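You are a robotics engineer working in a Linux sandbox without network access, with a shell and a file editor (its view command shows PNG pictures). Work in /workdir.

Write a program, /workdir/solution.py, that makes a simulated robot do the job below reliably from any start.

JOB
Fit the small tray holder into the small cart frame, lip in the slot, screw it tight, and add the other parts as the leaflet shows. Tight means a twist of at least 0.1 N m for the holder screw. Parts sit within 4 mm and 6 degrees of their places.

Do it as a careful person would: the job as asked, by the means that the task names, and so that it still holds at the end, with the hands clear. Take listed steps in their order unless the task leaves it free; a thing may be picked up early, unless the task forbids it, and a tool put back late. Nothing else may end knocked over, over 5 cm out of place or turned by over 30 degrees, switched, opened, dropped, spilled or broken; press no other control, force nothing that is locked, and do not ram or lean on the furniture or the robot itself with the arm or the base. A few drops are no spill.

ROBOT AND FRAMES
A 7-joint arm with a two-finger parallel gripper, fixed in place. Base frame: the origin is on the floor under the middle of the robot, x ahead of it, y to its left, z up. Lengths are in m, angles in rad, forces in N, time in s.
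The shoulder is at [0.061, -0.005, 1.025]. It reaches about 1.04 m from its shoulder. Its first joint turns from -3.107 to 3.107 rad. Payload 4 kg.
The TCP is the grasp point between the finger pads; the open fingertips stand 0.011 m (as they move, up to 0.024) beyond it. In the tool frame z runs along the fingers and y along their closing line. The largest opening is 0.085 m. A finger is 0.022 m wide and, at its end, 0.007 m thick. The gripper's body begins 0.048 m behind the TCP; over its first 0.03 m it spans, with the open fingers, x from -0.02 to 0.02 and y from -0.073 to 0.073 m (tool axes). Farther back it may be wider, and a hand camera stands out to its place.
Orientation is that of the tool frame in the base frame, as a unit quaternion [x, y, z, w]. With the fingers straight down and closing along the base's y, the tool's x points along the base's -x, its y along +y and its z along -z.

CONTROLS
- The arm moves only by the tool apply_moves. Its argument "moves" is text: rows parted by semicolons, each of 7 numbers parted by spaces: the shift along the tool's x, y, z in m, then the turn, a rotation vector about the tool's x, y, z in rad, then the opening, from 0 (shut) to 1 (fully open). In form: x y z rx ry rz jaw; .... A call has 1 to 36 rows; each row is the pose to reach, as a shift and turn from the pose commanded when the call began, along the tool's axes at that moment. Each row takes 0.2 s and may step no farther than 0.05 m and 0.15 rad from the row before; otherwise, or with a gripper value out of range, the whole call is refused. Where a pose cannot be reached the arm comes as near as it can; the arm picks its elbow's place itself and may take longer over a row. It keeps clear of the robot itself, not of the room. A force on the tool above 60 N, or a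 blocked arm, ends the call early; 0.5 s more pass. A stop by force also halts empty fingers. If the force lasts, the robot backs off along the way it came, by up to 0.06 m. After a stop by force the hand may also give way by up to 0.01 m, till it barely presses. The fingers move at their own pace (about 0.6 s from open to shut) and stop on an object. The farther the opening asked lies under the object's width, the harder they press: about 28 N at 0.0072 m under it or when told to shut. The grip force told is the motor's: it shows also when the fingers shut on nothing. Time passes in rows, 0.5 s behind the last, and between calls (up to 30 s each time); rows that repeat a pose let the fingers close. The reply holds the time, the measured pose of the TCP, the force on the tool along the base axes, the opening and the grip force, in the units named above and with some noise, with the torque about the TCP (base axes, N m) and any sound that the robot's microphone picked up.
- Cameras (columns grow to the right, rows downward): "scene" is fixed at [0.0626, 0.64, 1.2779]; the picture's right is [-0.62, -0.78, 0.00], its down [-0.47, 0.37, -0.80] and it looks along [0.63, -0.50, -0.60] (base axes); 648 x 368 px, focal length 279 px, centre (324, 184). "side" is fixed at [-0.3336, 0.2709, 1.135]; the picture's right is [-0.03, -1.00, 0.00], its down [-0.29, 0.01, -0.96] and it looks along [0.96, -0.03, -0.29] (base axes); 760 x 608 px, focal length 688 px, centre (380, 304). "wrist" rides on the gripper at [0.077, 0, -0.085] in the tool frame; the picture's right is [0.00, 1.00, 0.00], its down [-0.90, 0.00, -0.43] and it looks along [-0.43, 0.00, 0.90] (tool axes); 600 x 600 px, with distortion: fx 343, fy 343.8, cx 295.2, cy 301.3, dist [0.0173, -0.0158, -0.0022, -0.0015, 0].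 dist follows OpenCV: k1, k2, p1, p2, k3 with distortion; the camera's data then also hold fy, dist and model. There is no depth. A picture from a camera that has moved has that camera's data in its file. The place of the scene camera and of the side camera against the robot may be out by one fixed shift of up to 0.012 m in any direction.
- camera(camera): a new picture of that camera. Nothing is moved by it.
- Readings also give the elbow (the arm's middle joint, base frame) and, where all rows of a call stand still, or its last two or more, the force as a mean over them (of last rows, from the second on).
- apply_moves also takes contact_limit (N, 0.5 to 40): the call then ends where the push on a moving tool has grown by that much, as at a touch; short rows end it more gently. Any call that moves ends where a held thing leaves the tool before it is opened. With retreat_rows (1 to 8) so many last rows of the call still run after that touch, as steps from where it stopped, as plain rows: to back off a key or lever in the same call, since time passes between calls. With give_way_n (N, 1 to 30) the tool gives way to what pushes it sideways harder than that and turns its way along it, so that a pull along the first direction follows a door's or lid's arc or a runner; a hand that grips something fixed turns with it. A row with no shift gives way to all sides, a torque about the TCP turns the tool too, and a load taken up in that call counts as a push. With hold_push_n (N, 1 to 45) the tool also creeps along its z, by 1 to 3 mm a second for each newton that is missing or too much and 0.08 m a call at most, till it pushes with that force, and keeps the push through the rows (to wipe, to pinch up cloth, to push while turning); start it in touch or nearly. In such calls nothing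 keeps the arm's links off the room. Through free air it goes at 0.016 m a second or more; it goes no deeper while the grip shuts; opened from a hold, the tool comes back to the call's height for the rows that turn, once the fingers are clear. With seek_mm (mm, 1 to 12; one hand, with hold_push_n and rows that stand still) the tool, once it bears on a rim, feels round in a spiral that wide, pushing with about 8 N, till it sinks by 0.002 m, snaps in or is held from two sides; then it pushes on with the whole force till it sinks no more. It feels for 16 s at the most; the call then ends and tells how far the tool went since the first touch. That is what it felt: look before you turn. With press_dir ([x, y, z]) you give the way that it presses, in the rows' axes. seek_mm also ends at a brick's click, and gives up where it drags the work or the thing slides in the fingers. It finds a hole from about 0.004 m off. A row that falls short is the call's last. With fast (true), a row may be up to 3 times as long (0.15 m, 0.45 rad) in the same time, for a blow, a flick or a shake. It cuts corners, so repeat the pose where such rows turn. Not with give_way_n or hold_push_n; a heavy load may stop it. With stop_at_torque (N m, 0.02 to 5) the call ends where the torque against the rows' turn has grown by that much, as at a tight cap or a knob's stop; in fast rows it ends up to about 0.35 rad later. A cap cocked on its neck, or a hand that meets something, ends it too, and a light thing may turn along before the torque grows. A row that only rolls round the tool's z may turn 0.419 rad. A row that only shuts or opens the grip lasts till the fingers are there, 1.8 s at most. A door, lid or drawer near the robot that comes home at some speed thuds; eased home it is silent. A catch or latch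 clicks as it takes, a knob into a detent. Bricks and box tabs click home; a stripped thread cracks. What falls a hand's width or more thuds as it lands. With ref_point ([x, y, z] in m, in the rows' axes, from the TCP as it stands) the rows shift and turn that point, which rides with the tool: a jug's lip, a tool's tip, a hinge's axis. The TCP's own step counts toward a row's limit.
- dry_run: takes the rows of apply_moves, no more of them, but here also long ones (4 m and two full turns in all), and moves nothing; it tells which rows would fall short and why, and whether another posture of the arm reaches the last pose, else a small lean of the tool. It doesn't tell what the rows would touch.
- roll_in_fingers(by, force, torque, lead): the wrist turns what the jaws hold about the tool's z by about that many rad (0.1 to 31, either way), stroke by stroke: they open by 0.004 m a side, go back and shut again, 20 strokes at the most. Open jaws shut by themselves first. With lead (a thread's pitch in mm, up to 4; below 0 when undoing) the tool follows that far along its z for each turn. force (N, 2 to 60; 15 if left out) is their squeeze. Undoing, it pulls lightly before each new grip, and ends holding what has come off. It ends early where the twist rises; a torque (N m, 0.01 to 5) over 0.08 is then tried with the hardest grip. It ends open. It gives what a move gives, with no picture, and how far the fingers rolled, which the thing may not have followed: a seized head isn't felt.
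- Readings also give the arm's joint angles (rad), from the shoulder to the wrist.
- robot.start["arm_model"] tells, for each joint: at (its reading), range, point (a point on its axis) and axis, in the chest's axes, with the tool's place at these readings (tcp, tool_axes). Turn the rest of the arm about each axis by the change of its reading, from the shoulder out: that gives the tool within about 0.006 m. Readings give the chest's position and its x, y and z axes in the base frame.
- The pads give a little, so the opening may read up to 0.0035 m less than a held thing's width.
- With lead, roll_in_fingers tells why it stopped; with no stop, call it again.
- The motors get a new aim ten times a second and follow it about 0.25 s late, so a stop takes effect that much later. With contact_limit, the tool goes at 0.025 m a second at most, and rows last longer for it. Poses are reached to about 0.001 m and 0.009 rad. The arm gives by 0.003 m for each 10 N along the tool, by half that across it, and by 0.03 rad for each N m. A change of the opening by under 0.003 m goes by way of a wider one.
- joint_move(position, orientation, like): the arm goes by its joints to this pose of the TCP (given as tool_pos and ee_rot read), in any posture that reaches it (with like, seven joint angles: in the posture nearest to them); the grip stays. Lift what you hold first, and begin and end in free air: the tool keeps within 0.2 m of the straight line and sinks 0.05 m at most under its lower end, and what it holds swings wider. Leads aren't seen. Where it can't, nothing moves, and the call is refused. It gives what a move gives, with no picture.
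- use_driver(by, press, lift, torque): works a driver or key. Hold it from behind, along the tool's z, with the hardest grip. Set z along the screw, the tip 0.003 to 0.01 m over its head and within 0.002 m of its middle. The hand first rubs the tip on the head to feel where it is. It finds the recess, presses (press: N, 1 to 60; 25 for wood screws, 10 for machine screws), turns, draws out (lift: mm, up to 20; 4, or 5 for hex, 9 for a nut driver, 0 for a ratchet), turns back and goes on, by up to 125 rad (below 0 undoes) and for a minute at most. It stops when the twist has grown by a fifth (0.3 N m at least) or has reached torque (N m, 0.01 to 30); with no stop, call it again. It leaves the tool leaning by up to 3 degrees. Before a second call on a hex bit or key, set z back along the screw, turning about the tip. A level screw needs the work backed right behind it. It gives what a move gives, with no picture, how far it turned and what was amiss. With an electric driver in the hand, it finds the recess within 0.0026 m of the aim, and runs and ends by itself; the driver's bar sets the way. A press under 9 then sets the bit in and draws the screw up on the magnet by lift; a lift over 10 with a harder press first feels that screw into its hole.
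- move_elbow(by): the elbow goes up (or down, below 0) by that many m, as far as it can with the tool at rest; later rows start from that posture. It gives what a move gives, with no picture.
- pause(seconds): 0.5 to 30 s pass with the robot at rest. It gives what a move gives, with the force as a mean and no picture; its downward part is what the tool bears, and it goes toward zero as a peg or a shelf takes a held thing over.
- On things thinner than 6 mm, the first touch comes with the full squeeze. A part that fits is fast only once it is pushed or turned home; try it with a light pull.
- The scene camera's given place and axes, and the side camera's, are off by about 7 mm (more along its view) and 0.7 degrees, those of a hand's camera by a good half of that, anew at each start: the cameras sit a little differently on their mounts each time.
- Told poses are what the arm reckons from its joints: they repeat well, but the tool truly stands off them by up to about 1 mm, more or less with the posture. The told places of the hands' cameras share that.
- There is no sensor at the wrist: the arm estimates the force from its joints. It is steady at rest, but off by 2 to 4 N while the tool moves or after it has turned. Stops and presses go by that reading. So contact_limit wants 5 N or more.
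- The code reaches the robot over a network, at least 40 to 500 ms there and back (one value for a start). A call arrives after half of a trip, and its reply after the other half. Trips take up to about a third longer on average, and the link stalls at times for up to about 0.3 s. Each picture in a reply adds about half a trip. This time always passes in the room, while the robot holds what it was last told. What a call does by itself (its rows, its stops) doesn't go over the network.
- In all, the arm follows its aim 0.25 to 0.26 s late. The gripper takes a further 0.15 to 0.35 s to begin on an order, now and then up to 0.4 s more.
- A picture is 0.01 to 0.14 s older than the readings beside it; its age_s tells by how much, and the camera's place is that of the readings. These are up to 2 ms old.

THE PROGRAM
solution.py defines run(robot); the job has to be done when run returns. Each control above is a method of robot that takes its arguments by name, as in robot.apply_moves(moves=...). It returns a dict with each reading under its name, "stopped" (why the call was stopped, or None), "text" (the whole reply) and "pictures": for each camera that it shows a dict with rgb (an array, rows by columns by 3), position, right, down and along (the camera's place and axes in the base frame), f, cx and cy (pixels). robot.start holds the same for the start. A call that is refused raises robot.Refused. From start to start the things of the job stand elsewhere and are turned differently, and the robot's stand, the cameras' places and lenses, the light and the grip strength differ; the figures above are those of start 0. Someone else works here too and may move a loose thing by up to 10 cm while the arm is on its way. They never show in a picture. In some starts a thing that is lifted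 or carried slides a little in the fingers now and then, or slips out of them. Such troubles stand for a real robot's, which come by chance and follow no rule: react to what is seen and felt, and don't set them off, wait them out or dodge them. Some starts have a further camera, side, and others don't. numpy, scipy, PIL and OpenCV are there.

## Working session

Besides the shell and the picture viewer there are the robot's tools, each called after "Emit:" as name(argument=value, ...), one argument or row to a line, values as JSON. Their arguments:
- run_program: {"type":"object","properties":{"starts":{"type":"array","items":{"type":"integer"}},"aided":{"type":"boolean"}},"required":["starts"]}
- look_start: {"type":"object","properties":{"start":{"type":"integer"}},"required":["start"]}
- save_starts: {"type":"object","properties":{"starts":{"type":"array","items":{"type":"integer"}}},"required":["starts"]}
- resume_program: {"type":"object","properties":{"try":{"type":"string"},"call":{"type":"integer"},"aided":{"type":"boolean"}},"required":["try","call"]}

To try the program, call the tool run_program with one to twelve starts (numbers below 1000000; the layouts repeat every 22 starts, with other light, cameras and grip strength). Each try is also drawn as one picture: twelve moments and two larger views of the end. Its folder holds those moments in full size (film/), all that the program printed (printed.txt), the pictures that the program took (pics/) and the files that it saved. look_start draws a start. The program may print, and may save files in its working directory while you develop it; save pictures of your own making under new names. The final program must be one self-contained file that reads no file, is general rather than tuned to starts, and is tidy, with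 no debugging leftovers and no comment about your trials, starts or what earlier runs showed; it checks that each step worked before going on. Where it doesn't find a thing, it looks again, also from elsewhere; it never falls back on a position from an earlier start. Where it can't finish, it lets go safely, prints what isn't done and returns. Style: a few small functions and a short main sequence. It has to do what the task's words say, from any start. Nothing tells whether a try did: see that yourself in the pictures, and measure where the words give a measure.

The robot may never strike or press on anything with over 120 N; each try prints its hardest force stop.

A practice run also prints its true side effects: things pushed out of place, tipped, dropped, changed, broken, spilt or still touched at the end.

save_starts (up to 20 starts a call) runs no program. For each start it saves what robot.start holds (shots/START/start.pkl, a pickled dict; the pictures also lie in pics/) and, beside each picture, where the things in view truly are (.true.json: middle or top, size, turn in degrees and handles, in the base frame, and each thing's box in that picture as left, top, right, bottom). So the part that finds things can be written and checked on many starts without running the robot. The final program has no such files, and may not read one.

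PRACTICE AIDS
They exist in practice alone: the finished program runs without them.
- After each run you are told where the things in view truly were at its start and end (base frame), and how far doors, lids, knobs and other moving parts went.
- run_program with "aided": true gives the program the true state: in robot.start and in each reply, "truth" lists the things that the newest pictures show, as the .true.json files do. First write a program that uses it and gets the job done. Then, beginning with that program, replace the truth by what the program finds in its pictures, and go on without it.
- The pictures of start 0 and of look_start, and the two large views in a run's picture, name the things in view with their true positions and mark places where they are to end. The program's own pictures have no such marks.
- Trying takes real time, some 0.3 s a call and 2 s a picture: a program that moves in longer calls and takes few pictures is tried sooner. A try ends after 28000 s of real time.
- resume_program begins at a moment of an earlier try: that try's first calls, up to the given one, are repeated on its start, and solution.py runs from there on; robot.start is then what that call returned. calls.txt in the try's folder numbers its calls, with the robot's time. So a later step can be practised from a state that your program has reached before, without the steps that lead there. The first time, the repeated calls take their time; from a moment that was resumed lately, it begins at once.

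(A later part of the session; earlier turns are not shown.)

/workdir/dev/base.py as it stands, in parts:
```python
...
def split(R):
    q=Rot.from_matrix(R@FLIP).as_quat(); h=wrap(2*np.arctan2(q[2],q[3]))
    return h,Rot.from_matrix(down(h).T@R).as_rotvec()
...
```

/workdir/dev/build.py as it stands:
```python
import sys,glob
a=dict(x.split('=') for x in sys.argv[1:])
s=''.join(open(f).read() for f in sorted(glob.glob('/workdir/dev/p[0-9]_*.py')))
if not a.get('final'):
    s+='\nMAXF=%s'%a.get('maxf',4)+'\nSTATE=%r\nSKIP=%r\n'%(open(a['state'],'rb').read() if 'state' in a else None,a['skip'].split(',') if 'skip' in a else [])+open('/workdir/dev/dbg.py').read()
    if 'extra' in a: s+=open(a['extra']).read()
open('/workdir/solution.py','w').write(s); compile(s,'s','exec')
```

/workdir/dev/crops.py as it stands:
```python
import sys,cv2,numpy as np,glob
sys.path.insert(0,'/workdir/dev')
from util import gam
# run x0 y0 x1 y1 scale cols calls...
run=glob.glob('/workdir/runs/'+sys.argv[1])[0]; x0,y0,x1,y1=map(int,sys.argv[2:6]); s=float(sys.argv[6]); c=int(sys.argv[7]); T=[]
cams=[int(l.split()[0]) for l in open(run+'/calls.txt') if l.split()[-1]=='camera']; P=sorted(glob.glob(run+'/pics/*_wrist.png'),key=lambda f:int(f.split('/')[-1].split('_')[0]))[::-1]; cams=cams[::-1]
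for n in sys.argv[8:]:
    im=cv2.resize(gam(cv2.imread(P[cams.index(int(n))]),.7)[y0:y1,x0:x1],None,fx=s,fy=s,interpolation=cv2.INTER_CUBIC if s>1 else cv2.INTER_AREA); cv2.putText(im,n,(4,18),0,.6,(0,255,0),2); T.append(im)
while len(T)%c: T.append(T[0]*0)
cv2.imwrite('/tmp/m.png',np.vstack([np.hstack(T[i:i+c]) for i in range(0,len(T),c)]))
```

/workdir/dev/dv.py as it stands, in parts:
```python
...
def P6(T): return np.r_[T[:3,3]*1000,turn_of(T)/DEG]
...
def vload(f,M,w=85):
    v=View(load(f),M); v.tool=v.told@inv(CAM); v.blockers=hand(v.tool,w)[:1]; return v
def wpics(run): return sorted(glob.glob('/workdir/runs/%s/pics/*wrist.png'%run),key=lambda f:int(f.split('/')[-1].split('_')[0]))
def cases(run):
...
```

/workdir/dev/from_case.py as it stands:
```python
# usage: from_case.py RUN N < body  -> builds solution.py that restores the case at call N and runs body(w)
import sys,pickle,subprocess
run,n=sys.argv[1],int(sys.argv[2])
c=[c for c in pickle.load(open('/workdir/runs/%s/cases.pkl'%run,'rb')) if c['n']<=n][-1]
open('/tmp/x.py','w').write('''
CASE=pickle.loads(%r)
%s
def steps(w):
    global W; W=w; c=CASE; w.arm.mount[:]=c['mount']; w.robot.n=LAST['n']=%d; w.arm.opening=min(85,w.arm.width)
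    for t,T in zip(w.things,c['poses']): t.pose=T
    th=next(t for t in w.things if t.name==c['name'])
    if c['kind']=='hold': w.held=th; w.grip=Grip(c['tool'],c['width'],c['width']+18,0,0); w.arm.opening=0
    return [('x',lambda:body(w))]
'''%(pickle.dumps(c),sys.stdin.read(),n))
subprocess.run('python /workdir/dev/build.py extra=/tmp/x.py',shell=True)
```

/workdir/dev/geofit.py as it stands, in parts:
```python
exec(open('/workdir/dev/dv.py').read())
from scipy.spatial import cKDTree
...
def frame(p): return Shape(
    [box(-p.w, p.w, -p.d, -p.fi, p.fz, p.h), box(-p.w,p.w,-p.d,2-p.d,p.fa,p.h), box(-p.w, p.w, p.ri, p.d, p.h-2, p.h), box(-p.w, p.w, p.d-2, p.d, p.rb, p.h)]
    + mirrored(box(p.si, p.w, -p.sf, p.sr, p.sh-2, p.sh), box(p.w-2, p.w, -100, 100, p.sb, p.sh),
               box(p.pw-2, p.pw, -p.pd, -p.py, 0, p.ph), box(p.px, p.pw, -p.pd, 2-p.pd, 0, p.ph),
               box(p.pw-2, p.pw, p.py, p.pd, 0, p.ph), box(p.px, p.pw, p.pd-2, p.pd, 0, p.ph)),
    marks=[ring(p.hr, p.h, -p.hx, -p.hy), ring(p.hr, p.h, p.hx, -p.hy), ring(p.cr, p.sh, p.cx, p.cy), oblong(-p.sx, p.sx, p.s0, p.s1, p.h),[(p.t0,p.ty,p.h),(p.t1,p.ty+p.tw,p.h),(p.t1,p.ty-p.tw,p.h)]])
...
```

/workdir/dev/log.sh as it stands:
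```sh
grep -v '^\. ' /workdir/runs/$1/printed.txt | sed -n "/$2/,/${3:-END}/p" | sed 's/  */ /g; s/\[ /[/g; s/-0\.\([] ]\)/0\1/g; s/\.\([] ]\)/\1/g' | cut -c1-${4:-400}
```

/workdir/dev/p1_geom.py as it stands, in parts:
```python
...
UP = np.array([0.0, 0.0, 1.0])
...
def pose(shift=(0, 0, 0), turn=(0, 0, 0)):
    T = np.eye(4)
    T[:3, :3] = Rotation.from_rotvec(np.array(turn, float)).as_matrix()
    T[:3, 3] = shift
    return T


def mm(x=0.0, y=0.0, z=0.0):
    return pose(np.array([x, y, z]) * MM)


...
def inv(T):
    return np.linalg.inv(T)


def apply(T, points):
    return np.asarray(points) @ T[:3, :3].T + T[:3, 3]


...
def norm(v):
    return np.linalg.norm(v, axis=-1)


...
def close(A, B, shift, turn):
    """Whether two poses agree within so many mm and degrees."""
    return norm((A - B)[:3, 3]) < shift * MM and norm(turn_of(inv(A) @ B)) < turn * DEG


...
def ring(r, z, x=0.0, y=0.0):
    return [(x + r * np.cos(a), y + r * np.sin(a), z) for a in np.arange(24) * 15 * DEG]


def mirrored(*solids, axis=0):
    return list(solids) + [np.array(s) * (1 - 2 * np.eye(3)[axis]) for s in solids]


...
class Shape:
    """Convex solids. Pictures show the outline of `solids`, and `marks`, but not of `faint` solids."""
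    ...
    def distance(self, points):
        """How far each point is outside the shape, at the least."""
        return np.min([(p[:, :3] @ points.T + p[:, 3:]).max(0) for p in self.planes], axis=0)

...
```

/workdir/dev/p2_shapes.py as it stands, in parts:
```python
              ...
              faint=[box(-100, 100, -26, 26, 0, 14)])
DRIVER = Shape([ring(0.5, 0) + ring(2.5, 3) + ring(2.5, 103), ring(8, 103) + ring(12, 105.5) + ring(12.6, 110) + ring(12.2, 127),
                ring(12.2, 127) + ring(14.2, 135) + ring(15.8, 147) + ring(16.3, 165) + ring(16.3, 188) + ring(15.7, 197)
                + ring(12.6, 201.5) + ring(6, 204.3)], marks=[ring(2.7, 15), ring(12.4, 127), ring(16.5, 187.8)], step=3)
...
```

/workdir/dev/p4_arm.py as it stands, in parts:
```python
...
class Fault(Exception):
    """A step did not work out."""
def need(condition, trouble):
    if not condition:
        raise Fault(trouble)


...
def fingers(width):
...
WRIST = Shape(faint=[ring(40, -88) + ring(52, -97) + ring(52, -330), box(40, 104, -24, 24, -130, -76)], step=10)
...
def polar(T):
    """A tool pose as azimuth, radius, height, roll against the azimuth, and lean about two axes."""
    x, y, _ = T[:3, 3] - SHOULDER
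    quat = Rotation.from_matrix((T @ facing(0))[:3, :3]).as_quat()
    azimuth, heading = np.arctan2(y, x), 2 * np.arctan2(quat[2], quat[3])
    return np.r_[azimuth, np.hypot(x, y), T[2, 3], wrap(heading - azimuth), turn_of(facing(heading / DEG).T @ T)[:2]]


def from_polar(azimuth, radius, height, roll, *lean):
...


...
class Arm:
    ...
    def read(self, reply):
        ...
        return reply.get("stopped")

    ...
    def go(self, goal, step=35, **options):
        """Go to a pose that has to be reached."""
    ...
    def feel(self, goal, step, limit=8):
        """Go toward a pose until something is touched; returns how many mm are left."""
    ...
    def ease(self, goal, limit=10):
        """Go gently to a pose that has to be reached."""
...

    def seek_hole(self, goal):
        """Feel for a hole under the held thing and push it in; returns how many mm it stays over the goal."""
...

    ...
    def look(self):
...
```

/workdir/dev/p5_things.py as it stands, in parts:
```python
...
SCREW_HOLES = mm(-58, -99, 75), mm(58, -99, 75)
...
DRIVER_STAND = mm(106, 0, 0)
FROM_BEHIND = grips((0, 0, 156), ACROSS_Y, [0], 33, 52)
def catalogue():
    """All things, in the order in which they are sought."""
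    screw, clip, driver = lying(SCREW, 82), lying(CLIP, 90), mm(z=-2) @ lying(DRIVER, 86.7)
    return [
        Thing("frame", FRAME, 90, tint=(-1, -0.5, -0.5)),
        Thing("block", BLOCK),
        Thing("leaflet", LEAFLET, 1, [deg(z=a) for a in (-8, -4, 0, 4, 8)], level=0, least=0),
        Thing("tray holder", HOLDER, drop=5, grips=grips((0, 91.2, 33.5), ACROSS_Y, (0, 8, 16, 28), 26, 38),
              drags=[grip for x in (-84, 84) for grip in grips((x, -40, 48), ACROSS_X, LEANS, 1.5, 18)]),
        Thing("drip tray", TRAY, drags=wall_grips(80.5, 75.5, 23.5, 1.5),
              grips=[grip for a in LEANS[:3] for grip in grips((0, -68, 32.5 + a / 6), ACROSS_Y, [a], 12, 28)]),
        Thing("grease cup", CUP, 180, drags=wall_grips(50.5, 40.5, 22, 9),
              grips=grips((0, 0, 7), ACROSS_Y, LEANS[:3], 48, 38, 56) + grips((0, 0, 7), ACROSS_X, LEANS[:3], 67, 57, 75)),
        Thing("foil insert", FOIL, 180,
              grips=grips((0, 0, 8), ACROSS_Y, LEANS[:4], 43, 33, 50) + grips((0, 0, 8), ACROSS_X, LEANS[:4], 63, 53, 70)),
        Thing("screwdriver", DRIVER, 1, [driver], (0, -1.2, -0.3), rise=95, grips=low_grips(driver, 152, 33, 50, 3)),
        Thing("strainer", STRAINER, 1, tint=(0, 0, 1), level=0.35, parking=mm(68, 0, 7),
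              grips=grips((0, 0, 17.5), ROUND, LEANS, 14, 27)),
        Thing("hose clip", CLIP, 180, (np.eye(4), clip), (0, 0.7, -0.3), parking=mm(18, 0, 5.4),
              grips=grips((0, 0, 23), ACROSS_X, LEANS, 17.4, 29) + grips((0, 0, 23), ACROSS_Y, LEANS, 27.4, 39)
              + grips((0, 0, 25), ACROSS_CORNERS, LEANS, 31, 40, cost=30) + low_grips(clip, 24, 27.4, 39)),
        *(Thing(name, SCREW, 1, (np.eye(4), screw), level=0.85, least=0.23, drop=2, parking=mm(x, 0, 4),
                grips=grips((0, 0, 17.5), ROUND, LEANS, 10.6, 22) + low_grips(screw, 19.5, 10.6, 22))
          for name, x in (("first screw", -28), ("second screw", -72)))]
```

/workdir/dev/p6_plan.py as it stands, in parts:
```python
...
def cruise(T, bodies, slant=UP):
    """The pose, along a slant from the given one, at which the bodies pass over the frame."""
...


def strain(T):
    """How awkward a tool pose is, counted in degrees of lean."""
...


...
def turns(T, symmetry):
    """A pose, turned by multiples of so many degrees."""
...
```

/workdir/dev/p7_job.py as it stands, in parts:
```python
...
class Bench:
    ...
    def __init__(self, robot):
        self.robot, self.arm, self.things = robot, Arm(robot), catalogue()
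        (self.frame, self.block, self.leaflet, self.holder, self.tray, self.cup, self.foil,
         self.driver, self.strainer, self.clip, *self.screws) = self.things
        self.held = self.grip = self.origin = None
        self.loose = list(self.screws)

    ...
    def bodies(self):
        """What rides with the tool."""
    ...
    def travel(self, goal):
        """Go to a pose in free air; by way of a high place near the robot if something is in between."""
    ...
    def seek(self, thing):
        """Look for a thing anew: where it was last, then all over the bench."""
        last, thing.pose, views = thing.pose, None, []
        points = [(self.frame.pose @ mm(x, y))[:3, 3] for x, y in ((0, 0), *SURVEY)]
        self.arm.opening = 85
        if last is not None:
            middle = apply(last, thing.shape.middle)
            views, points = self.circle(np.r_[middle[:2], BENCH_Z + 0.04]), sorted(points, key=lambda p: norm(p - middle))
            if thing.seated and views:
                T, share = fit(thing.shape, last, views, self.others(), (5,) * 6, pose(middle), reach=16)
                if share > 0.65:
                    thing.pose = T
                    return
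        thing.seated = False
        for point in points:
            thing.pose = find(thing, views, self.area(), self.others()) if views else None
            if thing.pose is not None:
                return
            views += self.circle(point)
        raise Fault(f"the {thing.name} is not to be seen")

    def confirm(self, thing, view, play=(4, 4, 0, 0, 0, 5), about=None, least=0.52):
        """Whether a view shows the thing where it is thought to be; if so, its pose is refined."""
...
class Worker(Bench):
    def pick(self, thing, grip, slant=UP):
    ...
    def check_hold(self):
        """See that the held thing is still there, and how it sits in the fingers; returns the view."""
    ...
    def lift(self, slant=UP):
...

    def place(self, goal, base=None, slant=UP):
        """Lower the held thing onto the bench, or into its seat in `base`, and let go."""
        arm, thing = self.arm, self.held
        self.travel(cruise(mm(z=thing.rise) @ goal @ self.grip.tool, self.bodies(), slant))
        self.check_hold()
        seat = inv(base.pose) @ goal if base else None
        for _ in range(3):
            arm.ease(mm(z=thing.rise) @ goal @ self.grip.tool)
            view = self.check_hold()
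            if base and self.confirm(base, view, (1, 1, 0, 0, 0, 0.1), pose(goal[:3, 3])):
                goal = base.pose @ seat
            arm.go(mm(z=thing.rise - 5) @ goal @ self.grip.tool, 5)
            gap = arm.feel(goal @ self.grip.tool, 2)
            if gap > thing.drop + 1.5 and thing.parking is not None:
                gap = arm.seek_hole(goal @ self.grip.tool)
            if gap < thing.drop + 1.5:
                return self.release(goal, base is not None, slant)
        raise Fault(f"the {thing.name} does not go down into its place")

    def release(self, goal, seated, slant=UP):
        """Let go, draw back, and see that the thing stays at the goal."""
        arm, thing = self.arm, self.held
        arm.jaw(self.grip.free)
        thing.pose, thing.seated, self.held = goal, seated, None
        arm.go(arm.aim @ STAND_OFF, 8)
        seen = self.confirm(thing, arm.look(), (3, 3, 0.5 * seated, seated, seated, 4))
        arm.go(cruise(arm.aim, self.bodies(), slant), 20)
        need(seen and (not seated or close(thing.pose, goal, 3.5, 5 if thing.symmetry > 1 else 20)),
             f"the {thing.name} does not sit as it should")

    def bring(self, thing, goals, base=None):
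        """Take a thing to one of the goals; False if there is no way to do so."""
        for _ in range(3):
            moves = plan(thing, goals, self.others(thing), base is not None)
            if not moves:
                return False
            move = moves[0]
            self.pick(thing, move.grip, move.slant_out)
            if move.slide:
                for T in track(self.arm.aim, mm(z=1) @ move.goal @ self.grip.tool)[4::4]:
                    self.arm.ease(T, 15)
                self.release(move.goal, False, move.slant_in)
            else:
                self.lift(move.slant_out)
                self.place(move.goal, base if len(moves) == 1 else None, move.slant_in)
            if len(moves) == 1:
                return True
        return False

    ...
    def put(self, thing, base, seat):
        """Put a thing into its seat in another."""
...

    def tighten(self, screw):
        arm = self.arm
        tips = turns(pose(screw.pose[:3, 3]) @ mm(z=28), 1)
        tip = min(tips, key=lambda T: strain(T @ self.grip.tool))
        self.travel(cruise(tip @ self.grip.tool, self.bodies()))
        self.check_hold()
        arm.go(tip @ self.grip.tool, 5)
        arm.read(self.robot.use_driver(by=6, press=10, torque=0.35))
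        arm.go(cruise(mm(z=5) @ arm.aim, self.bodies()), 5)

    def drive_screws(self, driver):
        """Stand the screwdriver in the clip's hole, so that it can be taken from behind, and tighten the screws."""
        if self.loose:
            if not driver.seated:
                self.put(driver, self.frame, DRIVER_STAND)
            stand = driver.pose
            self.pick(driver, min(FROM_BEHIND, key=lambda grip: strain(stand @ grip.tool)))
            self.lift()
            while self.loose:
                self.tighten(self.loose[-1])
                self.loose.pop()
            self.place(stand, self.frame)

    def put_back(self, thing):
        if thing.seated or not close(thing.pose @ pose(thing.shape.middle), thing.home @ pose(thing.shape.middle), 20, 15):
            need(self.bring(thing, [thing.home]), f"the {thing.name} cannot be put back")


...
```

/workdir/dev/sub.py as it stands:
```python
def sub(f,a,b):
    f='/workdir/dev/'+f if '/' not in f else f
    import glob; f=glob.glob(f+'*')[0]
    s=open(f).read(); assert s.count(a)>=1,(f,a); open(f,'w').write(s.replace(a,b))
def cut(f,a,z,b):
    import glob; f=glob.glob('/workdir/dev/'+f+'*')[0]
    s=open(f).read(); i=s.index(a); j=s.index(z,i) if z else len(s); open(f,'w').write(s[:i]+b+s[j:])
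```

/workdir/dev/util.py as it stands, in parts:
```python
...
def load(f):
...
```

```bash
cd /workdir; python - <<'E'
exec(open('/workdir/dev/sub.py').read())
cut('p2_','DRIVER = Shape','LEAFLET',"""DRIVER = Shape([ring(0.5, 0) + ring(2.5, 3) + ring(2.5, 103), handle((8, 103), (12, 105.5), (12.6, 110), (12.2, 127)),
                handle((12.2, 127), (14.2, 135), (15.8, 147), (16.3, 165), (16.3, 188), (15.7, 197), (12.6, 201.5), (6, 204.3))],
               marks=[ring(2.7, 15), handle((12.4, 127)), handle((16.5, 187.8))], step=3)
""")
sub('p1_','def mirrored','''def handle(*sections):
    """Rounded squares, each given by its half width and height."""
    return [(0.92 * r * x / k, 0.99 * r * y / k, z) for r, z in sections for x, y, _ in ring(1, 0)
            for k in [np.linalg.norm((x, y), 2.9)]]


def mirrored''')
sub('p5_','mm(z=-2) @ lying','mm(z=-1.3) @ lying')
cut('p7_','    def place(self','    def release',"""    def line_up(self, goal, base, height):
        \"\"\"Hold the thing so many mm over its goal and look at both; returns the corrected goal.\"\"\"
        self.arm.ease(mm(z=height + 5) @ goal @ self.grip.tool)
        view = self.check_hold()
        if base:
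            seat = inv(base.pose) @ goal
            self.confirm(base, view, (1, 1, 0, 0, 0, 0.1), pose(goal[:3, 3]))
            goal = base.pose @ seat
        self.arm.go(mm(z=height) @ goal @ self.grip.tool, 5)
        return goal

    def place(self, goal, base=None, slant=UP):
        \"\"\"Lower the held thing onto the bench, or into its seat in `base`, and let go.\"\"\"
        arm, thing = self.arm, self.held
        self.travel(cruise(mm(z=thing.rise) @ goal @ self.grip.tool, self.bodies(), slant))
        self.check_hold()
        for _ in range(3):
            goal = self.line_up(goal, base, thing.rise - 5)
            gap = arm.feel(goal @ self.grip.tool, 2)
            if gap > thing.drop + 1.5 and thing.parking is not None:
                gap = arm.seek_hole(goal @ self.grip.tool)
            if gap < thing.drop + 1.5:
                return self.release(goal, base is not None, slant)
        raise Fault(f"the {thing.name} does not go down into its place")

""")
cut('p7_','        seen = self.confirm(thing, arm.look(), (3, 3','    def bring',"""        middle = pose(thing.shape.middle)
        seen = self.confirm(thing, arm.look(), (3, 3, 0.5 * seated, seated, seated, 4), pose((goal @ middle)[:3, 3]))
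        arm.go(cruise(arm.aim, self.bodies(), slant), 20)
        need(seen and (not seated or close(thing.pose @ middle, goal @ middle, 3.5, 5 if thing.symmetry > 1 else 30)),
             f"the {thing.name} does not sit as it should")

""")
cut('p7_','    def tighten','    def put_back',"""    def tighten(self, hole):
        \"\"\"Turn the screw in a hole with the held screwdriver until the twist is reached.\"\"\"
        arm = self.arm
        head = self.easiest(self.frame.pose @ hole @ mm(z=17.3))
        self.travel(cruise(head @ self.grip.tool, self.bodies()))
        self.check_hold()
        for _ in range(4):
            head = self.line_up(head, self.frame, 6)
            stopped = arm.read(self.robot.use_driver(by=20, press=10, lift=4, torque=0.35))
            arm.ease(mm(z=15) @ arm.aim, 20)
            if "twist" in (stopped or ""):
                return
        raise Fault("a screw does not get tight")

    def easiest(self, goal):
        return min(turns(goal, 1), key=lambda T: strain(T @ self.grip.tool))

    def drive_screws(self, driver):
        \"\"\"Stand the screwdriver in the clip's hole, so that it can be taken from behind, and tighten the screws.\"\"\"
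        if self.loose:
            if not driver.seated:
                self.put(driver, self.frame, DRIVER_STAND)
            self.pick(driver, min(FROM_BEHIND, key=lambda grip: strain(driver.pose @ grip.tool)))
            self.lift()
            while self.loose:
                self.tighten(self.loose[-1])
                self.loose.pop()
            self.place(self.easiest(self.frame.pose @ DRIVER_STAND), self.frame)

""")
sub('p7_','self.loose = list(self.screws)','self.loose = list(SCREW_HOLES)')
sub('p7_','if share > 0.65:','if share > 0.55:')
import pickle
st=pickle.load(open('runs/030_start13/state_146.pkl','rb')); st['things'][7]['pose'][2,3]-=.0025; pickle.dump(st,open('/tmp/s146.pkl','wb'))
E
python dev/build.py state=/tmp/s146.pkl maxf=2
```

```text
(no output)
```

Emit:
resume_program(
  try="030_start13",
  call=146,
  aided=true,
)

```text
start 13: the program ran to its end; ended at 772 s after 65 calls; force stops 0; side effects: none; picture: runs/033_start13/film.png
truly, at the start (base frame, m): small tray holder middle [0.429, 0.17, 0.769], turned -99.0 degrees; grease cup middle [0.39, -0.352, 0.755], turned 111.0 degrees; foil insert middle [0.388, -0.53, 0.756], turned 151.0 degrees; small drip tray middle [0.628, -0.449, 0.763], turned 37.0 degrees; drain strainer middle [0.696, 0.019, 0.754], turned 121.0 degrees; holder screw middle [0.499, -0.063, 0.751], turned -177.0 degrees; holder screw middle [0.572, 0.08, 0.751], turned 92.0 degrees; hose clip middle [0.683, 0.283, 0.757], turned 109.0 degrees; cross screwdriver middle [0.467, 0.324, 0.755], turned -10.0 degrees
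truly, at the end (base frame, m): small tray holder middle [0.527, -0.106, 0.816], turned -90.0 degrees; grease cup middle [0.39, -0.352, 0.755], turned 111.0 degrees; foil insert middle [0.388, -0.53, 0.756], turned 151.0 degrees; small drip tray middle [0.628, -0.449, 0.763], turned 37.0 degrees; drain strainer middle [0.696, 0.019, 0.754], turned 121.0 degrees; holder screw middle [0.43, -0.048, 0.82], turned 82.0 degrees; holder screw middle [0.43, -0.164, 0.82], turned 24.0 degrees; hose clip middle [0.683, 0.283, 0.757], turned 109.0 degrees; cross screwdriver middle [0.53, -0.216, 0.842], turned -20.0 degrees; grease catcher leaflet middle [0.854, -0.17, 0.873], turned -90.0 degrees
                                                                                                                                                                                                                                                                                                                                                                                                                                                                                                                                                                                                                                                                                                                                                                                                                                                                                                                                                                                                                                                                                                                                                                                                                                                                                                                                                                                                                                                                                                                                                                                                                                                                                                                                                                    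                                                                                                                                                                                                                                                                                                                                                                                                                                                                                                                                                                                                                                                                                                          
END calls 211 cpu 11 ['@205 the screwdriver cannot be put back', '@211 the screwdriver cannot be put back', 'CRASH']
```

```bash
cd /workdir; sh dev/log.sh 033_start13 "== tighten" END 230 | grep -v "move_elbow"
```

```text
== tighten the screws @146 t=0 cpu=0
 @0 pick screwdriver [-411.3 37.6 4.7] y-101 t86.5 roll/lean [-55 0 52] w 33
 @150 confirm screwdriver 0.87 moved [0 0.4 0.3 0.3 0 0 ] [-410.9 37.2 4.7] y-101 t86.5 TRUE d[0.3 1.8 4 ] t0
 @154 confirm screwdriver 0.85 moved [0 0.5 -0.2 0.5 0 0 ] [-410.4 37.3 4.7] y-101 t86.5 TRUE d[0.6 1.6 4 ] t2
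 w 33.2 f 36.1
 @156 place [106 0 0] y-60 t0.0 roll/lean [53 0 -35]
 @160 hold screwdriver w33.2 ['0.68', '0.85', '0.69', '0.64', '0.67'] [-0.5 -0.2 -0.3 -0.1 0.2 0 ] USED [-0.9 -0.2 -0.8 -0.1 -0.1 0.2] TRUE d[-1.4 2.6 0.2] t87
 @162 hold screwdriver w33.2 ['0.79', '0.80', '0.63', '0.53', '0.71'] [0 -0.3 0.1 0 0 0 ] TRUE d[-1.2 3.3 -0.5] t87
 @162 confirm frame 0.95 moved [0.1 0.3 0 0 0 0 ] [0 0 0] y-0 t0.0 
 release at [105.7 -0.9 0.5] y-60 t0.2
 @168 confirm screwdriver 0.90 moved [-0.5 -0.7 0.3 -0.1 0.5 5.1] [105.2 0.1 0.3] y-55 t0.5 TRUE d[-1.6 3.3 -0.4] t87
 @169 pick screwdriver [105.2 0.1 0.3] y-55 t0.5 roll/lean [59 0 0] w 33
 @172 confirm screwdriver 0.76 moved [0.6 -0.3 0 0 0 5.1] [105.3 -0.5 0.3] y-50 t0.5 TRUE d[-1.8 3.9 -0.4] t87
 @176 confirm screwdriver 0.75 moved [-0.5 -0.4 0 0 0 -0.8] [104.7 -0.4 0.3] y-50 t0.5 TRUE d[-1.2 3.8 -0.4] t87
 w 32.0 f 35.0
 @180 hold screwdriver w32.0 ['0.83', '0.89', '0.90', '0.38', '0.37'] [0.4 0.6 0.2 0.1 -0.1 0 ] TRUE d[2.4 2.5 0.1] t87
 @182 hold screwdriver w32.0 ['0.76', '0.90', '0.90', '0.37', '0.42'] [0.4 -0.4 0.1 -0.1 -0.1 0 ] TRUE d[1.9 2.5 0.2] t87
 @182 confirm frame 0.93 moved [-0.5 0.4 0 0 0 0.1] [0 0 0] y0 t0.0 
 @184 use_driver [62 -100.1 267.5] [1.6, -4.3, 2.4] 0.032 {'stopped': 'the twist has grown', 'turned': 0.367}
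 @187 hold screwdriver w32.0 ['0.84', '0.84', '0.84', '0.34', '0.39'] [0 0.4 0 0.1 0 0 ] TRUE d[0.6 3.3 -0.4] t87
 @189 hold screwdriver w32.0 ['0.84', '0.85', '0.83', '0.39', '0.33'] [0.1 0.2 0.1 0.1 0 0 ] TRUE d[0.5 3.9 0.1] t87
 @189 confirm frame 0.95 moved [0.7 -0.2 0 0 0 -0.1] [0 0 0] y-0 t0.0 
 @191 use_driver [-55.7 -100.7 267.3] [-0.6, -1.2, 2.3] 0.032 {'stopped': 'the twist has grown', 'turned': 0.349}
 @193 place [106 0 0] y-120 t0.0 roll/lean [-6 0 0]
 @196 hold screwdriver w32.0 ['0.77', '0.83', '0.83', '0.41', '0.35'] [0.4 0.8 0.2 0.2 -0.1 0 ] TRUE d[2.6 3 -0.2] t87
 @198 hold screwdriver w32.0 ['0.61', '0.87', '0.87', '0.40', '0.34'] [0.2 0.3 0.2 0.1 0 0 ] USED [2.7 0.6 0.2 0.3 -0.7 0.8] TRUE d[3 4.5 -0.6] t87
 @198 confirm frame 0.85 moved [-1 -0.5 0 0 0 0.1] [0 0 0] y-0 t0.0 
 release at [106.8 -0.1 0.5] y-120 t0.3
 @204 confirm screwdriver 0.90 moved [-2 0.2 0.1 -1.3 1.1 0.3] [107.2 1.6 0.1] y-120 t1.7 TRUE d[2.7 3.2 -0.2] t86
== put the screwdriver back @205 t=754 cpu=3
 @205 FAULT the screwdriver cannot be put back
 @211 SEEK screwdriver [108.4 2 -0.3] y-120 t1.5
 @211 FAULT the screwdriver cannot be put back

 File "solution.py", line 1096, in <lambda>
 ("put the screwdriver back", lambda: w.attempt(w.put_back, w.driver)),
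 File "solution.py", line 1020, in attempt
 self.seek(thing)
 b=before(s,*a,**k) if before else None
 File "solution.py", line 1158, in _stop
 if len(FAULTS)>=MAXF: raise RuntimeError('dev stop')
RuntimeError: dev stop
END calls 211 cpu 11 ['@205 the screwdriver cannot be put back', '@211 the screwdriver cannot be put back', 'CRASH']
```

```bash
cd /workdir; python - <<'E'
exec(open('/workdir/dev/sub.py').read())
sub('p7_',"""            self.pick(driver, min(FROM_BEHIND""","""            stand = max(turns(self.frame.pose @ DRIVER_STAND, 1), key=lambda T: T[:3, 0] @ driver.pose[:3, 0])
            self.pick(driver, min(FROM_BEHIND""")
sub('p7_',"self.place(self.easiest(self.frame.pose @ DRIVER_STAND), self.frame)","self.place(stand, self.frame)")
sub('p7_',"""    def easiest(self, goal):
        return min(turns(goal, 1), key=lambda T: strain(T @ self.grip.tool))

""","")
sub('p7_',"head = self.easiest(self.frame.pose @ hole @ mm(z=17.3))","head = min(turns(self.frame.pose @ hole @ mm(z=17.3), 1), key=lambda T: strain(T @ self.grip.tool))")
E
python dev/from_case.py 033_start13 190 <<'E'
def body(w):
    arm=w.arm; A=arm.aim
    def T(): arm.look(); print([(t['yaw'],t['centre'][2]) for t in LAST['truth'] if 'r screw' in t['name']])
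    def D(off,**k):
        arm.go(mm(*off)@A,5)
        r=w.robot.use_driver(press=10,lift=4,**k); print(k,r['wrist_torque'],r['clock'],r['text'][r['text'].index('turned'):]); arm.read(r); arm.ease(mm(z=10)@arm.aim,20); T()
    T()
    D((7,0,0),by=20,torque=.35)
    D((3,0,0),by=20,torque=.15)
    for q in (.25,.35,.5,.7,1,1.5): D((0,0,0),by=6,torque=q)
E
```

```text
(no output)
```

Emit:
resume_program(
  try="033_start13",
  call=190,
  aided=true,
)

```text
start 13: the program ran to its end; ended at 731 s after 33 calls; force stops 0; side effects: none; picture: runs/034_start13/film.png
truly, at the start (base frame, m): small tray holder middle [0.429, 0.17, 0.769], turned -99.0 degrees; grease cup middle [0.39, -0.352, 0.755], turned 111.0 degrees; foil insert middle [0.388, -0.53, 0.756], turned 151.0 degrees; small drip tray middle [0.628, -0.449, 0.763], turned 37.0 degrees; drain strainer middle [0.696, 0.019, 0.754], turned 121.0 degrees; holder screw middle [0.499, -0.063, 0.751], turned -177.0 degrees; holder screw middle [0.572, 0.08, 0.751], turned 92.0 degrees; hose clip middle [0.683, 0.283, 0.757], turned 109.0 degrees; cross screwdriver middle [0.467, 0.324, 0.755], turned -10.0 degrees
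truly, at the end (base frame, m): small tray holder middle [0.527, -0.106, 0.816], turned -90.0 degrees; grease cup middle [0.39, -0.352, 0.755], turned 111.0 degrees; foil insert middle [0.388, -0.53, 0.756], turned 151.0 degrees; small drip tray middle [0.628, -0.449, 0.763], turned 37.0 degrees; drain strainer middle [0.696, 0.019, 0.754], turned 121.0 degrees; holder screw middle [0.43, -0.048, 0.82], turned 118.0 degrees; holder screw middle [0.43, -0.164, 0.82], turned 24.0 degrees; hose clip middle [0.683, 0.283, 0.757], turned 109.0 degrees; cross screwdriver middle [0.523, -0.099, 0.836], turned 161.0 degrees
                                                                                                                                                                                                                                                                                                                                                                                                                                                                                                                                                                                                                                                                                                                                                                                                                                                                                                                                                                                                                                                                                                                                                                                                                                                                                                                                                                                                                                                                                                                                                                                                                                                                                                                                                                                                                                             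                                                                                                                                                                                                                                                                                                                                                                                                                                                                                                                                                                                                                                                                                                                               
END calls 223 cpu 1 []
```

```bash
cd /workdir; sh dev/log.sh 034_start13 "." END 330 | grep -v "use_driver"
```

```text
[(118.0, 0.82), (24.0, 0.82)]
{'by': 20, 'torque': 0.35} [-0.03, 0.03, 0.13] 708.0 turned: 0.0
stopped: shut, and nothing is held
[(118.0, 0.82), (24.0, 0.82)]
{'by': 20, 'torque': 0.15} [-0.03, 0.0, -0.07] 711.1 turned: 0.0
stopped: shut, and nothing is held
[(118.0, 0.82), (24.0, 0.82)]
{'by': 6, 'torque': 0.25} [-0.24, -0.08, 0.16] 714.2 turned: 0.0
stopped: shut, and nothing is held
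[(118.0, 0.82), (24.0, 0.82)]
{'by': 6, 'torque': 0.35} [0.25, 0.09, -0.01] 717.3 turned: 0.0
stopped: shut, and nothing is held
[(118.0, 0.82), (24.0, 0.82)]
{'by': 6, 'torque': 0.5} [-0.19, -0.07, -0.09] 720.4 turned: 0.0
stopped: shut, and nothing is held
[(118.0, 0.82), (24.0, 0.82)]
{'by': 6, 'torque': 0.7} [-0.03, -0.09, 0.01] 723.5 turned: 0.0
stopped: shut, and nothing is held
[(118.0, 0.82), (24.0, 0.82)]
{'by': 6, 'torque': 1} [-0.03, -0.24, -0.01] 726.6 turned: 0.0
stopped: shut, and nothing is held
[(118.0, 0.82), (24.0, 0.82)]
{'by': 6, 'torque': 1.5} [0.13, 0.09, -0.02] 729.8 turned: 0.0
stopped: shut, and nothing is held
[(118.0, 0.82), (24.0, 0.82)]
END calls 223 cpu 1 []
```

```bash
cd /workdir; sed -i "s/if c\['n'\]<=n\]/if c['n']<=n and c['name']!='frame']/" dev/from_case.py
python dev/from_case.py 033_start13 190 <<'E'
def body(w):
    arm=w.arm; A=arm.aim
    def T(): arm.look(); print([(t['yaw'],t['centre'][2]) for t in LAST['truth'] if 'r screw' in t['name']])
    def D(off,**k):
        arm.go(mm(*off)@A,5)
        r=w.robot.use_driver(press=10,lift=4,**k); print(k,r['wrist_torque'],r['clock'],r['text'][r['text'].index('turned'):]); arm.read(r); arm.ease(mm(z=10)@arm.aim,20); T()
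    T()
    D((7,0,0),by=20,torque=.35)
    D((3,0,0),by=20,torque=.15)
    for q in (.25,.35,.5,.7,1,1.5): D((0,0,0),by=6,torque=q)
E
```

```text
(no output)
```

Emit:
resume_program(
  try="033_start13",
  call=190,
  aided=true,
)

```text
start 13: the program ran to its end; ended at 885 s after 35 calls; force stops 0; side effects: gc driver is still touched; picture: runs/035_start13/film.png
truly, at the start (base frame, m): small tray holder middle [0.429, 0.17, 0.769], turned -99.0 degrees; grease cup middle [0.39, -0.352, 0.755], turned 111.0 degrees; foil insert middle [0.388, -0.53, 0.756], turned 151.0 degrees; small drip tray middle [0.628, -0.449, 0.763], turned 37.0 degrees; drain strainer middle [0.696, 0.019, 0.754], turned 121.0 degrees; holder screw middle [0.499, -0.063, 0.751], turned -177.0 degrees; holder screw middle [0.572, 0.08, 0.751], turned 92.0 degrees; hose clip middle [0.683, 0.283, 0.757], turned 109.0 degrees; cross screwdriver middle [0.467, 0.324, 0.755], turned -10.0 degrees
truly, at the end (base frame, m): small tray holder middle [0.527, -0.106, 0.816], turned -90.0 degrees; grease cup middle [0.39, -0.352, 0.755], turned 111.0 degrees; foil insert middle [0.388, -0.53, 0.756], turned 151.0 degrees; small drip tray middle [0.628, -0.449, 0.763], turned 37.0 degrees; drain strainer middle [0.696, 0.019, 0.754], turned 121.0 degrees; holder screw middle [0.43, -0.048, 0.82], turned 17.0 degrees; holder screw middle [0.43, -0.164, 0.82], turned 24.0 degrees; hose clip middle [0.683, 0.283, 0.757], turned 109.0 degrees; cross screwdriver middle [0.43, -0.053, 0.94], turned -81.0 degrees
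                                                                                                                                                                                                                                                                                                                                                                                                                                                                                                                                                                                                                                                                                                                                                                                                                                                                                                                                                                                                                                                                                                                                                                                                                                                                                                                                                                                                                                                                                                                                                                                                                                                                                                                                                                                                                                                                                                                                                                                                                                                                                                                                                                                                                                                                                                                                                                                                                                                                                                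                                                                            
END calls 225 cpu 1 []
```

```bash
cd /workdir; sh dev/log.sh 035_start13 "." END 330 | grep -v "use_driver"
```

```text
[(118.0, 0.82), (24.0, 0.82)]
{'by': 20, 'torque': 0.35} [0.27, 0.53, 0.46] 754.8 turned: 0.0
stopped: the bit has found no recess
[(118.0, 0.82), (24.0, 0.82)]
{'by': 20, 'torque': 0.15} [-0.07, 0.11, -0.14] 781.6 turned: 0.07
stopped: the twist has grown
[(99.0, 0.82), (24.0, 0.82)]
{'by': 6, 'torque': 0.25} [0.08, -0.43, 0.1] 802.0 turned: 0.07
stopped: the twist has grown
[(85.0, 0.82), (24.0, 0.82)]
{'by': 6, 'torque': 0.35} [-0.15, -0.04, -0.15] 817.9 turned: 0.07
stopped: the twist has grown
[(74.0, 0.82), (24.0, 0.82)]
{'by': 6, 'torque': 0.5} [0.14, 0.32, 0.09] 831.6 turned: 0.07
stopped: the twist has grown
[(64.0, 0.82), (24.0, 0.82)]
{'by': 6, 'torque': 0.7} [-0.04, -0.23, 0.01] 846.4 turned: 0.07
stopped: the twist has grown
[(51.0, 0.82), (24.0, 0.82)]
{'by': 6, 'torque': 1} [-0.34, 0.36, -0.09] 862.5 turned: 0.07
stopped: the twist has grown
[(36.0, 0.82), (24.0, 0.82)]
{'by': 6, 'torque': 1.5} [0.4, -0.17, 0.23] 883.1 turned: 0.052
stopped: the grip bears no more twist
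[(17.0, 0.82), (24.0, 0.82)]
END calls 225 cpu 1 []
```

```bash
cd /workdir; sed -i 's/torque=0.35/torque=0.4/' dev/p7_job.py; python dev/build.py state=/tmp/s146.pkl maxf=2
```

```text
(no output)
```

Emit:
resume_program(
  try="030_start13",
  call=146,
  aided=true,
)

```text
start 13: the program ran to its end; ended at 772 s after 66 calls; force stops 0; side effects: none; picture: runs/036_start13/film.png
truly, at the start (base frame, m): small tray holder middle [0.429, 0.17, 0.769], turned -99.0 degrees; grease cup middle [0.39, -0.352, 0.755], turned 111.0 degrees; foil insert middle [0.388, -0.53, 0.756], turned 151.0 degrees; small drip tray middle [0.628, -0.449, 0.763], turned 37.0 degrees; drain strainer middle [0.696, 0.019, 0.754], turned 121.0 degrees; holder screw middle [0.499, -0.063, 0.751], turned -177.0 degrees; holder screw middle [0.572, 0.08, 0.751], turned 92.0 degrees; hose clip middle [0.683, 0.283, 0.757], turned 109.0 degrees; cross screwdriver middle [0.467, 0.324, 0.755], turned -10.0 degrees
truly, at the end (base frame, m): small tray holder middle [0.527, -0.106, 0.816], turned -90.0 degrees; grease cup middle [0.39, -0.352, 0.755], turned 111.0 degrees; foil insert middle [0.388, -0.53, 0.756], turned 151.0 degrees; small drip tray middle [0.628, -0.449, 0.763], turned 37.0 degrees; drain strainer middle [0.696, 0.019, 0.754], turned 121.0 degrees; holder screw middle [0.43, -0.048, 0.82], turned 80.0 degrees; holder screw middle [0.43, -0.164, 0.82], turned 23.0 degrees; hose clip middle [0.683, 0.283, 0.757], turned 109.0 degrees; cross screwdriver middle [0.536, -0.21, 0.827], turned -173.0 degrees; grease catcher leaflet middle [0.854, -0.17, 0.873], turned -90.0 degrees
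                                                                                                                                                                                                                                                                                                                                                                                                                                                                                                                                                                                                                                                                                                                                                                                                                                                                                                                                                                                                                                                                                                                                                                                                                                                                                                                                                                                                                                                                                                                                                                                                                                                                                                                                                                                                                                                                                                                                                                                                                                                                                                                                                                                                                                                                                                                                                                                                                                                                       
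END calls 212 cpu 3 ['@203 the screwdriver does not sit as it should', '@212 the screwdriver is not where it was', 'CRASH']
```

```bash
cd /workdir; sh dev/log.sh 036_start13 "== put the screwd" END 200 | grep -v "move_elbow"
```

```text
== put the screwdriver back @209 t=768 cpu=3
 @209 pick screwdriver [103.2 -1.8 -0.8] y-58 t2.6 roll/lean [55 2 -29] w 33
 @212 confirm screwdriver 0.21 moved [0.6 -3.7 -0.1 0.3 -0.2 7.7] [103.2 -1.8 -0.8] y-58 t2.6 TRUE d[0.2 5.3 -14.2] t122
 @212 FAULT the screwdriver is not where it was
 w 50.0 f 0.1

 File "solution.py", line 1094, in <lambda>
 ("put the screwdriver back", lambda: w.attempt(w.put_back, w.driver)),
 File "solution.py", line 1020, in attempt
 self.seek(thing)
 b=before(s,*a,**k) if before else None
 File "solution.py", line 1156, in _stop
 if len(FAULTS)>=MAXF: raise RuntimeError('dev stop')
RuntimeError: dev stop
END calls 212 cpu 3 ['@203 the screwdriver does not sit as it should', '@212 the screwdriver is not where it was', 'CRASH']
```

```bash
cd /workdir; sh dev/log.sh 036_start13 "@162 hold" "== put" 200 | grep -v "move_elbow\|frame"; grep camera runs/036_start13/calls.txt | awk '$1>190{printf $1"("$2") "}'; python dev/crops.py '036_start13' 0 0 600 600 .6 4 $(grep camera runs/036_start13/calls.txt | tail -4| awk '{printf $1" "}'); cp /tmp/m.png /tmp/m1.png;  python dev/crops.py '031_start13' 0 0 600 600 .6 4 205 208 210 212; python -c "
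import cv2,numpy as np; cv2.imwrite('/tmp/m.png',np.vstack([cv2.imread('/tmp/m1.png'),cv2.imread('/tmp/m.png')]))"; grep camera runs/031_start13/calls.txt | awk '$1>190&&$1<215{printf $1"("$2") "}'
```

```text
 @162 hold screwdriver w33.2 ['0.81', '0.82', '0.69', '0.51', '0.71'] [-0.2 -0.3 -0.1 0 0.1 0 ] TRUE d[-2.1 3 -0.9] t87
 release at [106.2 -0.2 0.6] y-60 t0.1
 @168 confirm screwdriver 0.92 moved [-1 -0.2 0.3 0.1 -1.4 5.3] [105.3 0.7 0.3] y-55 t1.4 TRUE d[-1.6 2.9 -0.4] t88
 @169 pick screwdriver [105.3 0.7 0.3] y-55 t1.4 roll/lean [59 0 -1] w 33
 @172 confirm screwdriver 0.77 moved [0.5 0.2 0 0.1 0 4.1] [105.7 0.5 0.3] y-51 t1.4 TRUE d[-1.8 3.3 -0.4] t88
 @176 confirm screwdriver 0.83 moved [-0.5 -0.5 0 0 0 -1.9] [105.1 0.5 0.3] y-52 t1.4 TRUE d[-1.2 3.1 -0.4] t89
 w 32.0 f 35.0
 @180 hold screwdriver w32.0 ['0.73', '0.92', '0.91', '0.40', '0.33'] [0.1 0.6 0.2 0.2 0 0 ] USED [2.1 0.8 0.1 0.2 -0.4 0.8] TRUE d[2.8 3.6 -0.7] t87
 @182 hold screwdriver w32.0 ['0.86', '0.81', '0.82', '0.42', '0.37'] [-0.1 -0.5 -0.1 -0.1 0 0 ] TRUE d[2.3 4.5 -0.1] t87
 @184 use_driver [58.1 -102.2 266.8] [1.5, -3.2, 2.0] 0.032 {'stopped': 'the twist has grown', 'turned': 0.367}
 @187 hold screwdriver w32.0 ['0.87', '0.89', '0.89', '0.39', '0.37'] [0 -0.4 0 -0.1 0 0 ] TRUE d[0.5 4.8 -0.2] t86
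 @189 hold screwdriver w32.0 ['0.82', '0.87', '0.88', '0.46', '0.38'] [-0.2 0 -0.1 0 0 0 ] TRUE d[0.3 5.3 -0.1] t86
 @191 use_driver [-58.2 -101 267.2] [0.3, -1.7, 2.6] 0.032 {'stopped': 'the twist has grown', 'turned': 0.349}
 @192 place [105.2 -0.1 0 ] y-60 t0.0 roll/lean [55 0 1]
 @194 hold screwdriver w32.0 ['0.85', '0.87', '0.87', '0.40', '0.37'] [-0.3 -1 -0.1 -0.3 0 0 ] TRUE d[-2.2 4.6 -0.2] t87
 @196 hold screwdriver w32.0 ['0.84', '0.85', '0.85', '0.37', '0.34'] [0 -1.2 -0.1 -0.3 0 0 ] TRUE d[-2.2 4.5 -0.2] t87
 release at [105.8 -0.8 0.3] y-60 t0.2
 @202 confirm screwdriver 0.76 moved [-0.1 1.2 0.1 -0.6 -1.7 2.4] [106.2 0.7 0.1] y-58 t1.8 TRUE d[-2.4 3.4 -0.2] t89
 @203 FAULT the screwdriver does not sit as it should
 @209 SEEK screwdriver [103.2 -1.8 -0.8] y-58 t2.6
== put the screwdriver back @209 t=768 cpu=3
194(734.1) 196(736.4) 202(751.6) 205(758.7) 207(763.3) 209(767.8) 212(771.8) 195(703.0) 201(713.5) 203(718.0) 205(722.4) 208(730.8) 210(735.4) 212(739.9) 
```

View /tmp/m.png

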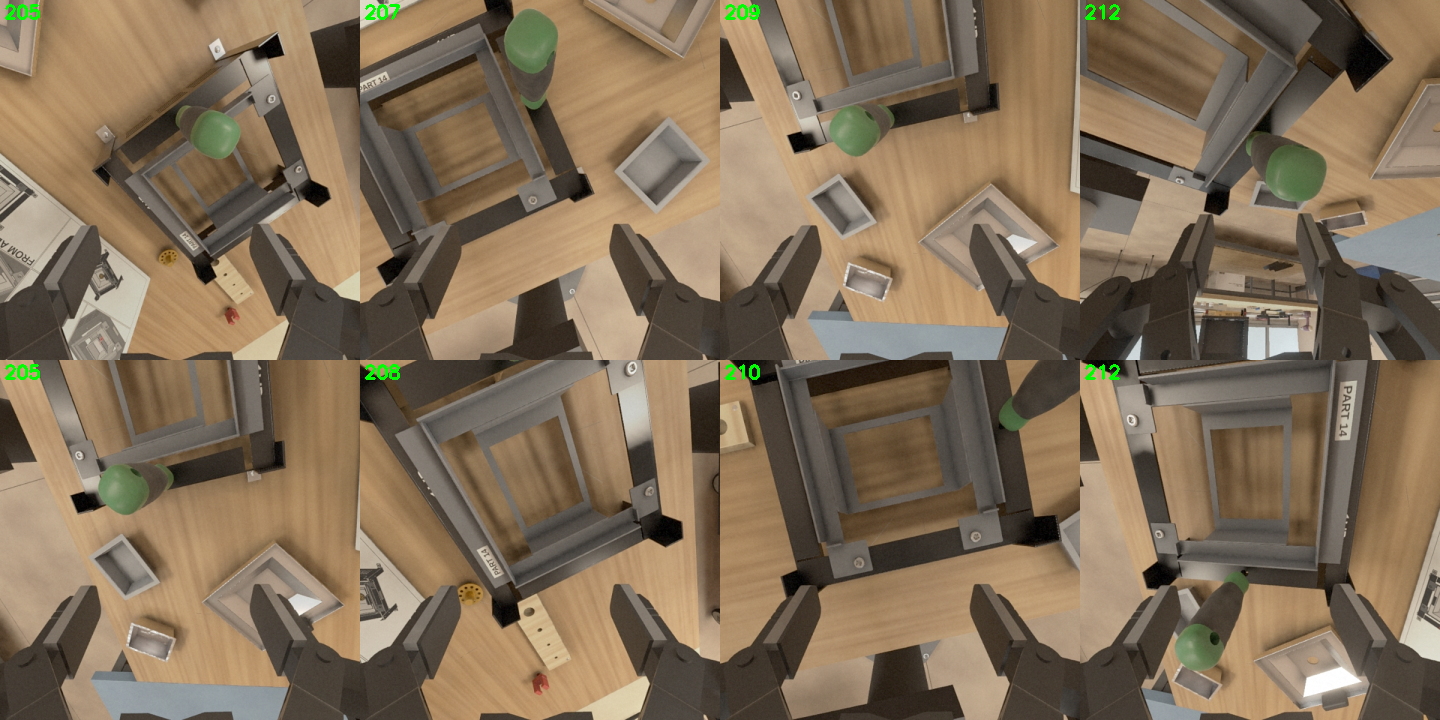

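```bash
cd /workdir; python - <<'E'
exec(open('/workdir/dev/dv.py').read())
run='036_start13'; C=cases(run); c=C[-1]
cams=[int(l.split()[0]) for l in open('runs/%s/calls.txt'%run) if l.split()[-1]=='camera'][::-1]; P=wpics(run)[::-1]
A=vload(P[cams.index(209)],c.mount).tool; B=c.at
a,b=polar(A),polar(B); print(a,b)
for k in np.linspace(0,1,11):
    T=from_polar(*(a+k*(b-a))); pts=apply(inv(T)@c.T,DRIVER.points); print(k.round(1),P6(inv(c.F)@T)[:3],[(s.distance(pts).min()*1000).round(1) for s in (fingers(85),fingers(50),WRIST)])
E
sed -n '209,213p' runs/036_start13/calls.txt
python dev/from_case.py 036_start13 203 <<'E'
def body(w):
    for i in range(8):
        w.robot.pause(seconds=6); w.arm.look(); print([(t['tilt'],t['centre']) for t in LAST['truth'] if 'driver' in t['name']])
E
```

```text
[-0.48  0.57  0.99  1.82  0.21  0.04] [-0.36  0.53  0.94  0.93  0.03 -0.5 ]
0.0 [162.63  34.93 246.94] [np.float64(40.8), np.float64(31.2), np.float64(127.8)]
0.1 [154.99  35.22 242.41] [np.float64(33.8), np.float64(24.1), np.float64(120.8)]
0.2 [147.39  35.4  237.87] [np.float64(27.4), np.float64(17.6), np.float64(114.4)]
0.3 [139.82  35.47 233.34] [np.float64(21.6), np.float64(11.7), np.float64(108.6)]
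0.4 [132.29  35.43 228.8 ] [np.float64(16.5), np.float64(6.3), np.float64(103.5)]
0.5 [124.8   35.28 224.27] [np.float64(12.1), np.float64(1.9), np.float64(99.1)]
0.6 [117.34  35.02 219.74] [np.float64(9.6), np.float64(-1.8), np.float64(95.4)]
0.7 [109.92  34.66 215.2 ] [np.float64(9.1), np.float64(-3.6), np.float64(92.5)]
0.8 [102.55  34.19 210.67] [np.float64(12.2), np.float64(-2.3), np.float64(90.1)]
0.9 [ 95.22  33.62 206.13] [np.float64(18.9), np.float64(2.2), np.float64(88.2)]
1.0 [ 87.93  32.94 201.6 ] [np.float64(25.6), np.float64(8.1), np.float64(86.5)]
209 767.8 s camera
210 770.7 s apply_moves
211 771.7 s apply_moves
212 771.8 s camera
```

Emit:
resume_program(
  try="036_start13",
  call=203,
  aided=true,
)

```text
start 13: the program ran to its end; ended at 807 s after 16 calls; force stops 0; side effects: none; picture: runs/037_start13/film.png
truly, at the start (base frame, m): small tray holder middle [0.429, 0.17, 0.769], turned -99.0 degrees; grease cup middle [0.39, -0.352, 0.755], turned 111.0 degrees; foil insert middle [0.388, -0.53, 0.756], turned 151.0 degrees; small drip tray middle [0.628, -0.449, 0.763], turned 37.0 degrees; drain strainer middle [0.696, 0.019, 0.754], turned 121.0 degrees; holder screw middle [0.499, -0.063, 0.751], turned -177.0 degrees; holder screw middle [0.572, 0.08, 0.751], turned 92.0 degrees; hose clip middle [0.683, 0.283, 0.757], turned 109.0 degrees; cross screwdriver middle [0.467, 0.324, 0.755], turned -10.0 degrees
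truly, at the end (base frame, m): small tray holder middle [0.527, -0.106, 0.816], turned -90.0 degrees; grease cup middle [0.39, -0.352, 0.755], turned 111.0 degrees; foil insert middle [0.388, -0.53, 0.756], turned 151.0 degrees; small drip tray middle [0.628, -0.449, 0.763], turned 37.0 degrees; drain strainer middle [0.696, 0.019, 0.754], turned 121.0 degrees; holder screw middle [0.43, -0.048, 0.82], turned 80.0 degrees; holder screw middle [0.43, -0.164, 0.82], turned 23.0 degrees; hose clip middle [0.683, 0.283, 0.757], turned 109.0 degrees; cross screwdriver middle [0.535, -0.209, 0.842], turned 71.0 degrees; grease catcher leaflet middle [0.854, -0.17, 0.873], turned -90.0 degrees
                                                                                                                                                                                                                                                                                                                                                                                                                                                                                                                                                                                                                                                                                                                                                                                                                                                                                                                                                                                                                                                                                                                                                                                                                                                                                                                                                                                                                                                                                                                                                                                                                                                                                                                                                                    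                                                                                                                                                                                                                                                                                                                                                                                                                                                                                                                                                                                                                                                                                                                                                                                                        
END calls 219 cpu 1 []
```

```bash
cd /workdir; sh dev/log.sh 037_start13 "." END 330
```

```text
[(89, [0.535, -0.209, 0.842])]
[(89, [0.535, -0.209, 0.842])]
[(89, [0.535, -0.209, 0.842])]
[(89, [0.535, -0.209, 0.842])]
[(89, [0.535, -0.209, 0.842])]
[(89, [0.535, -0.209, 0.842])]
[(89, [0.535, -0.209, 0.842])]
[(89, [0.535, -0.209, 0.842])]
END calls 219 cpu 1 []
```

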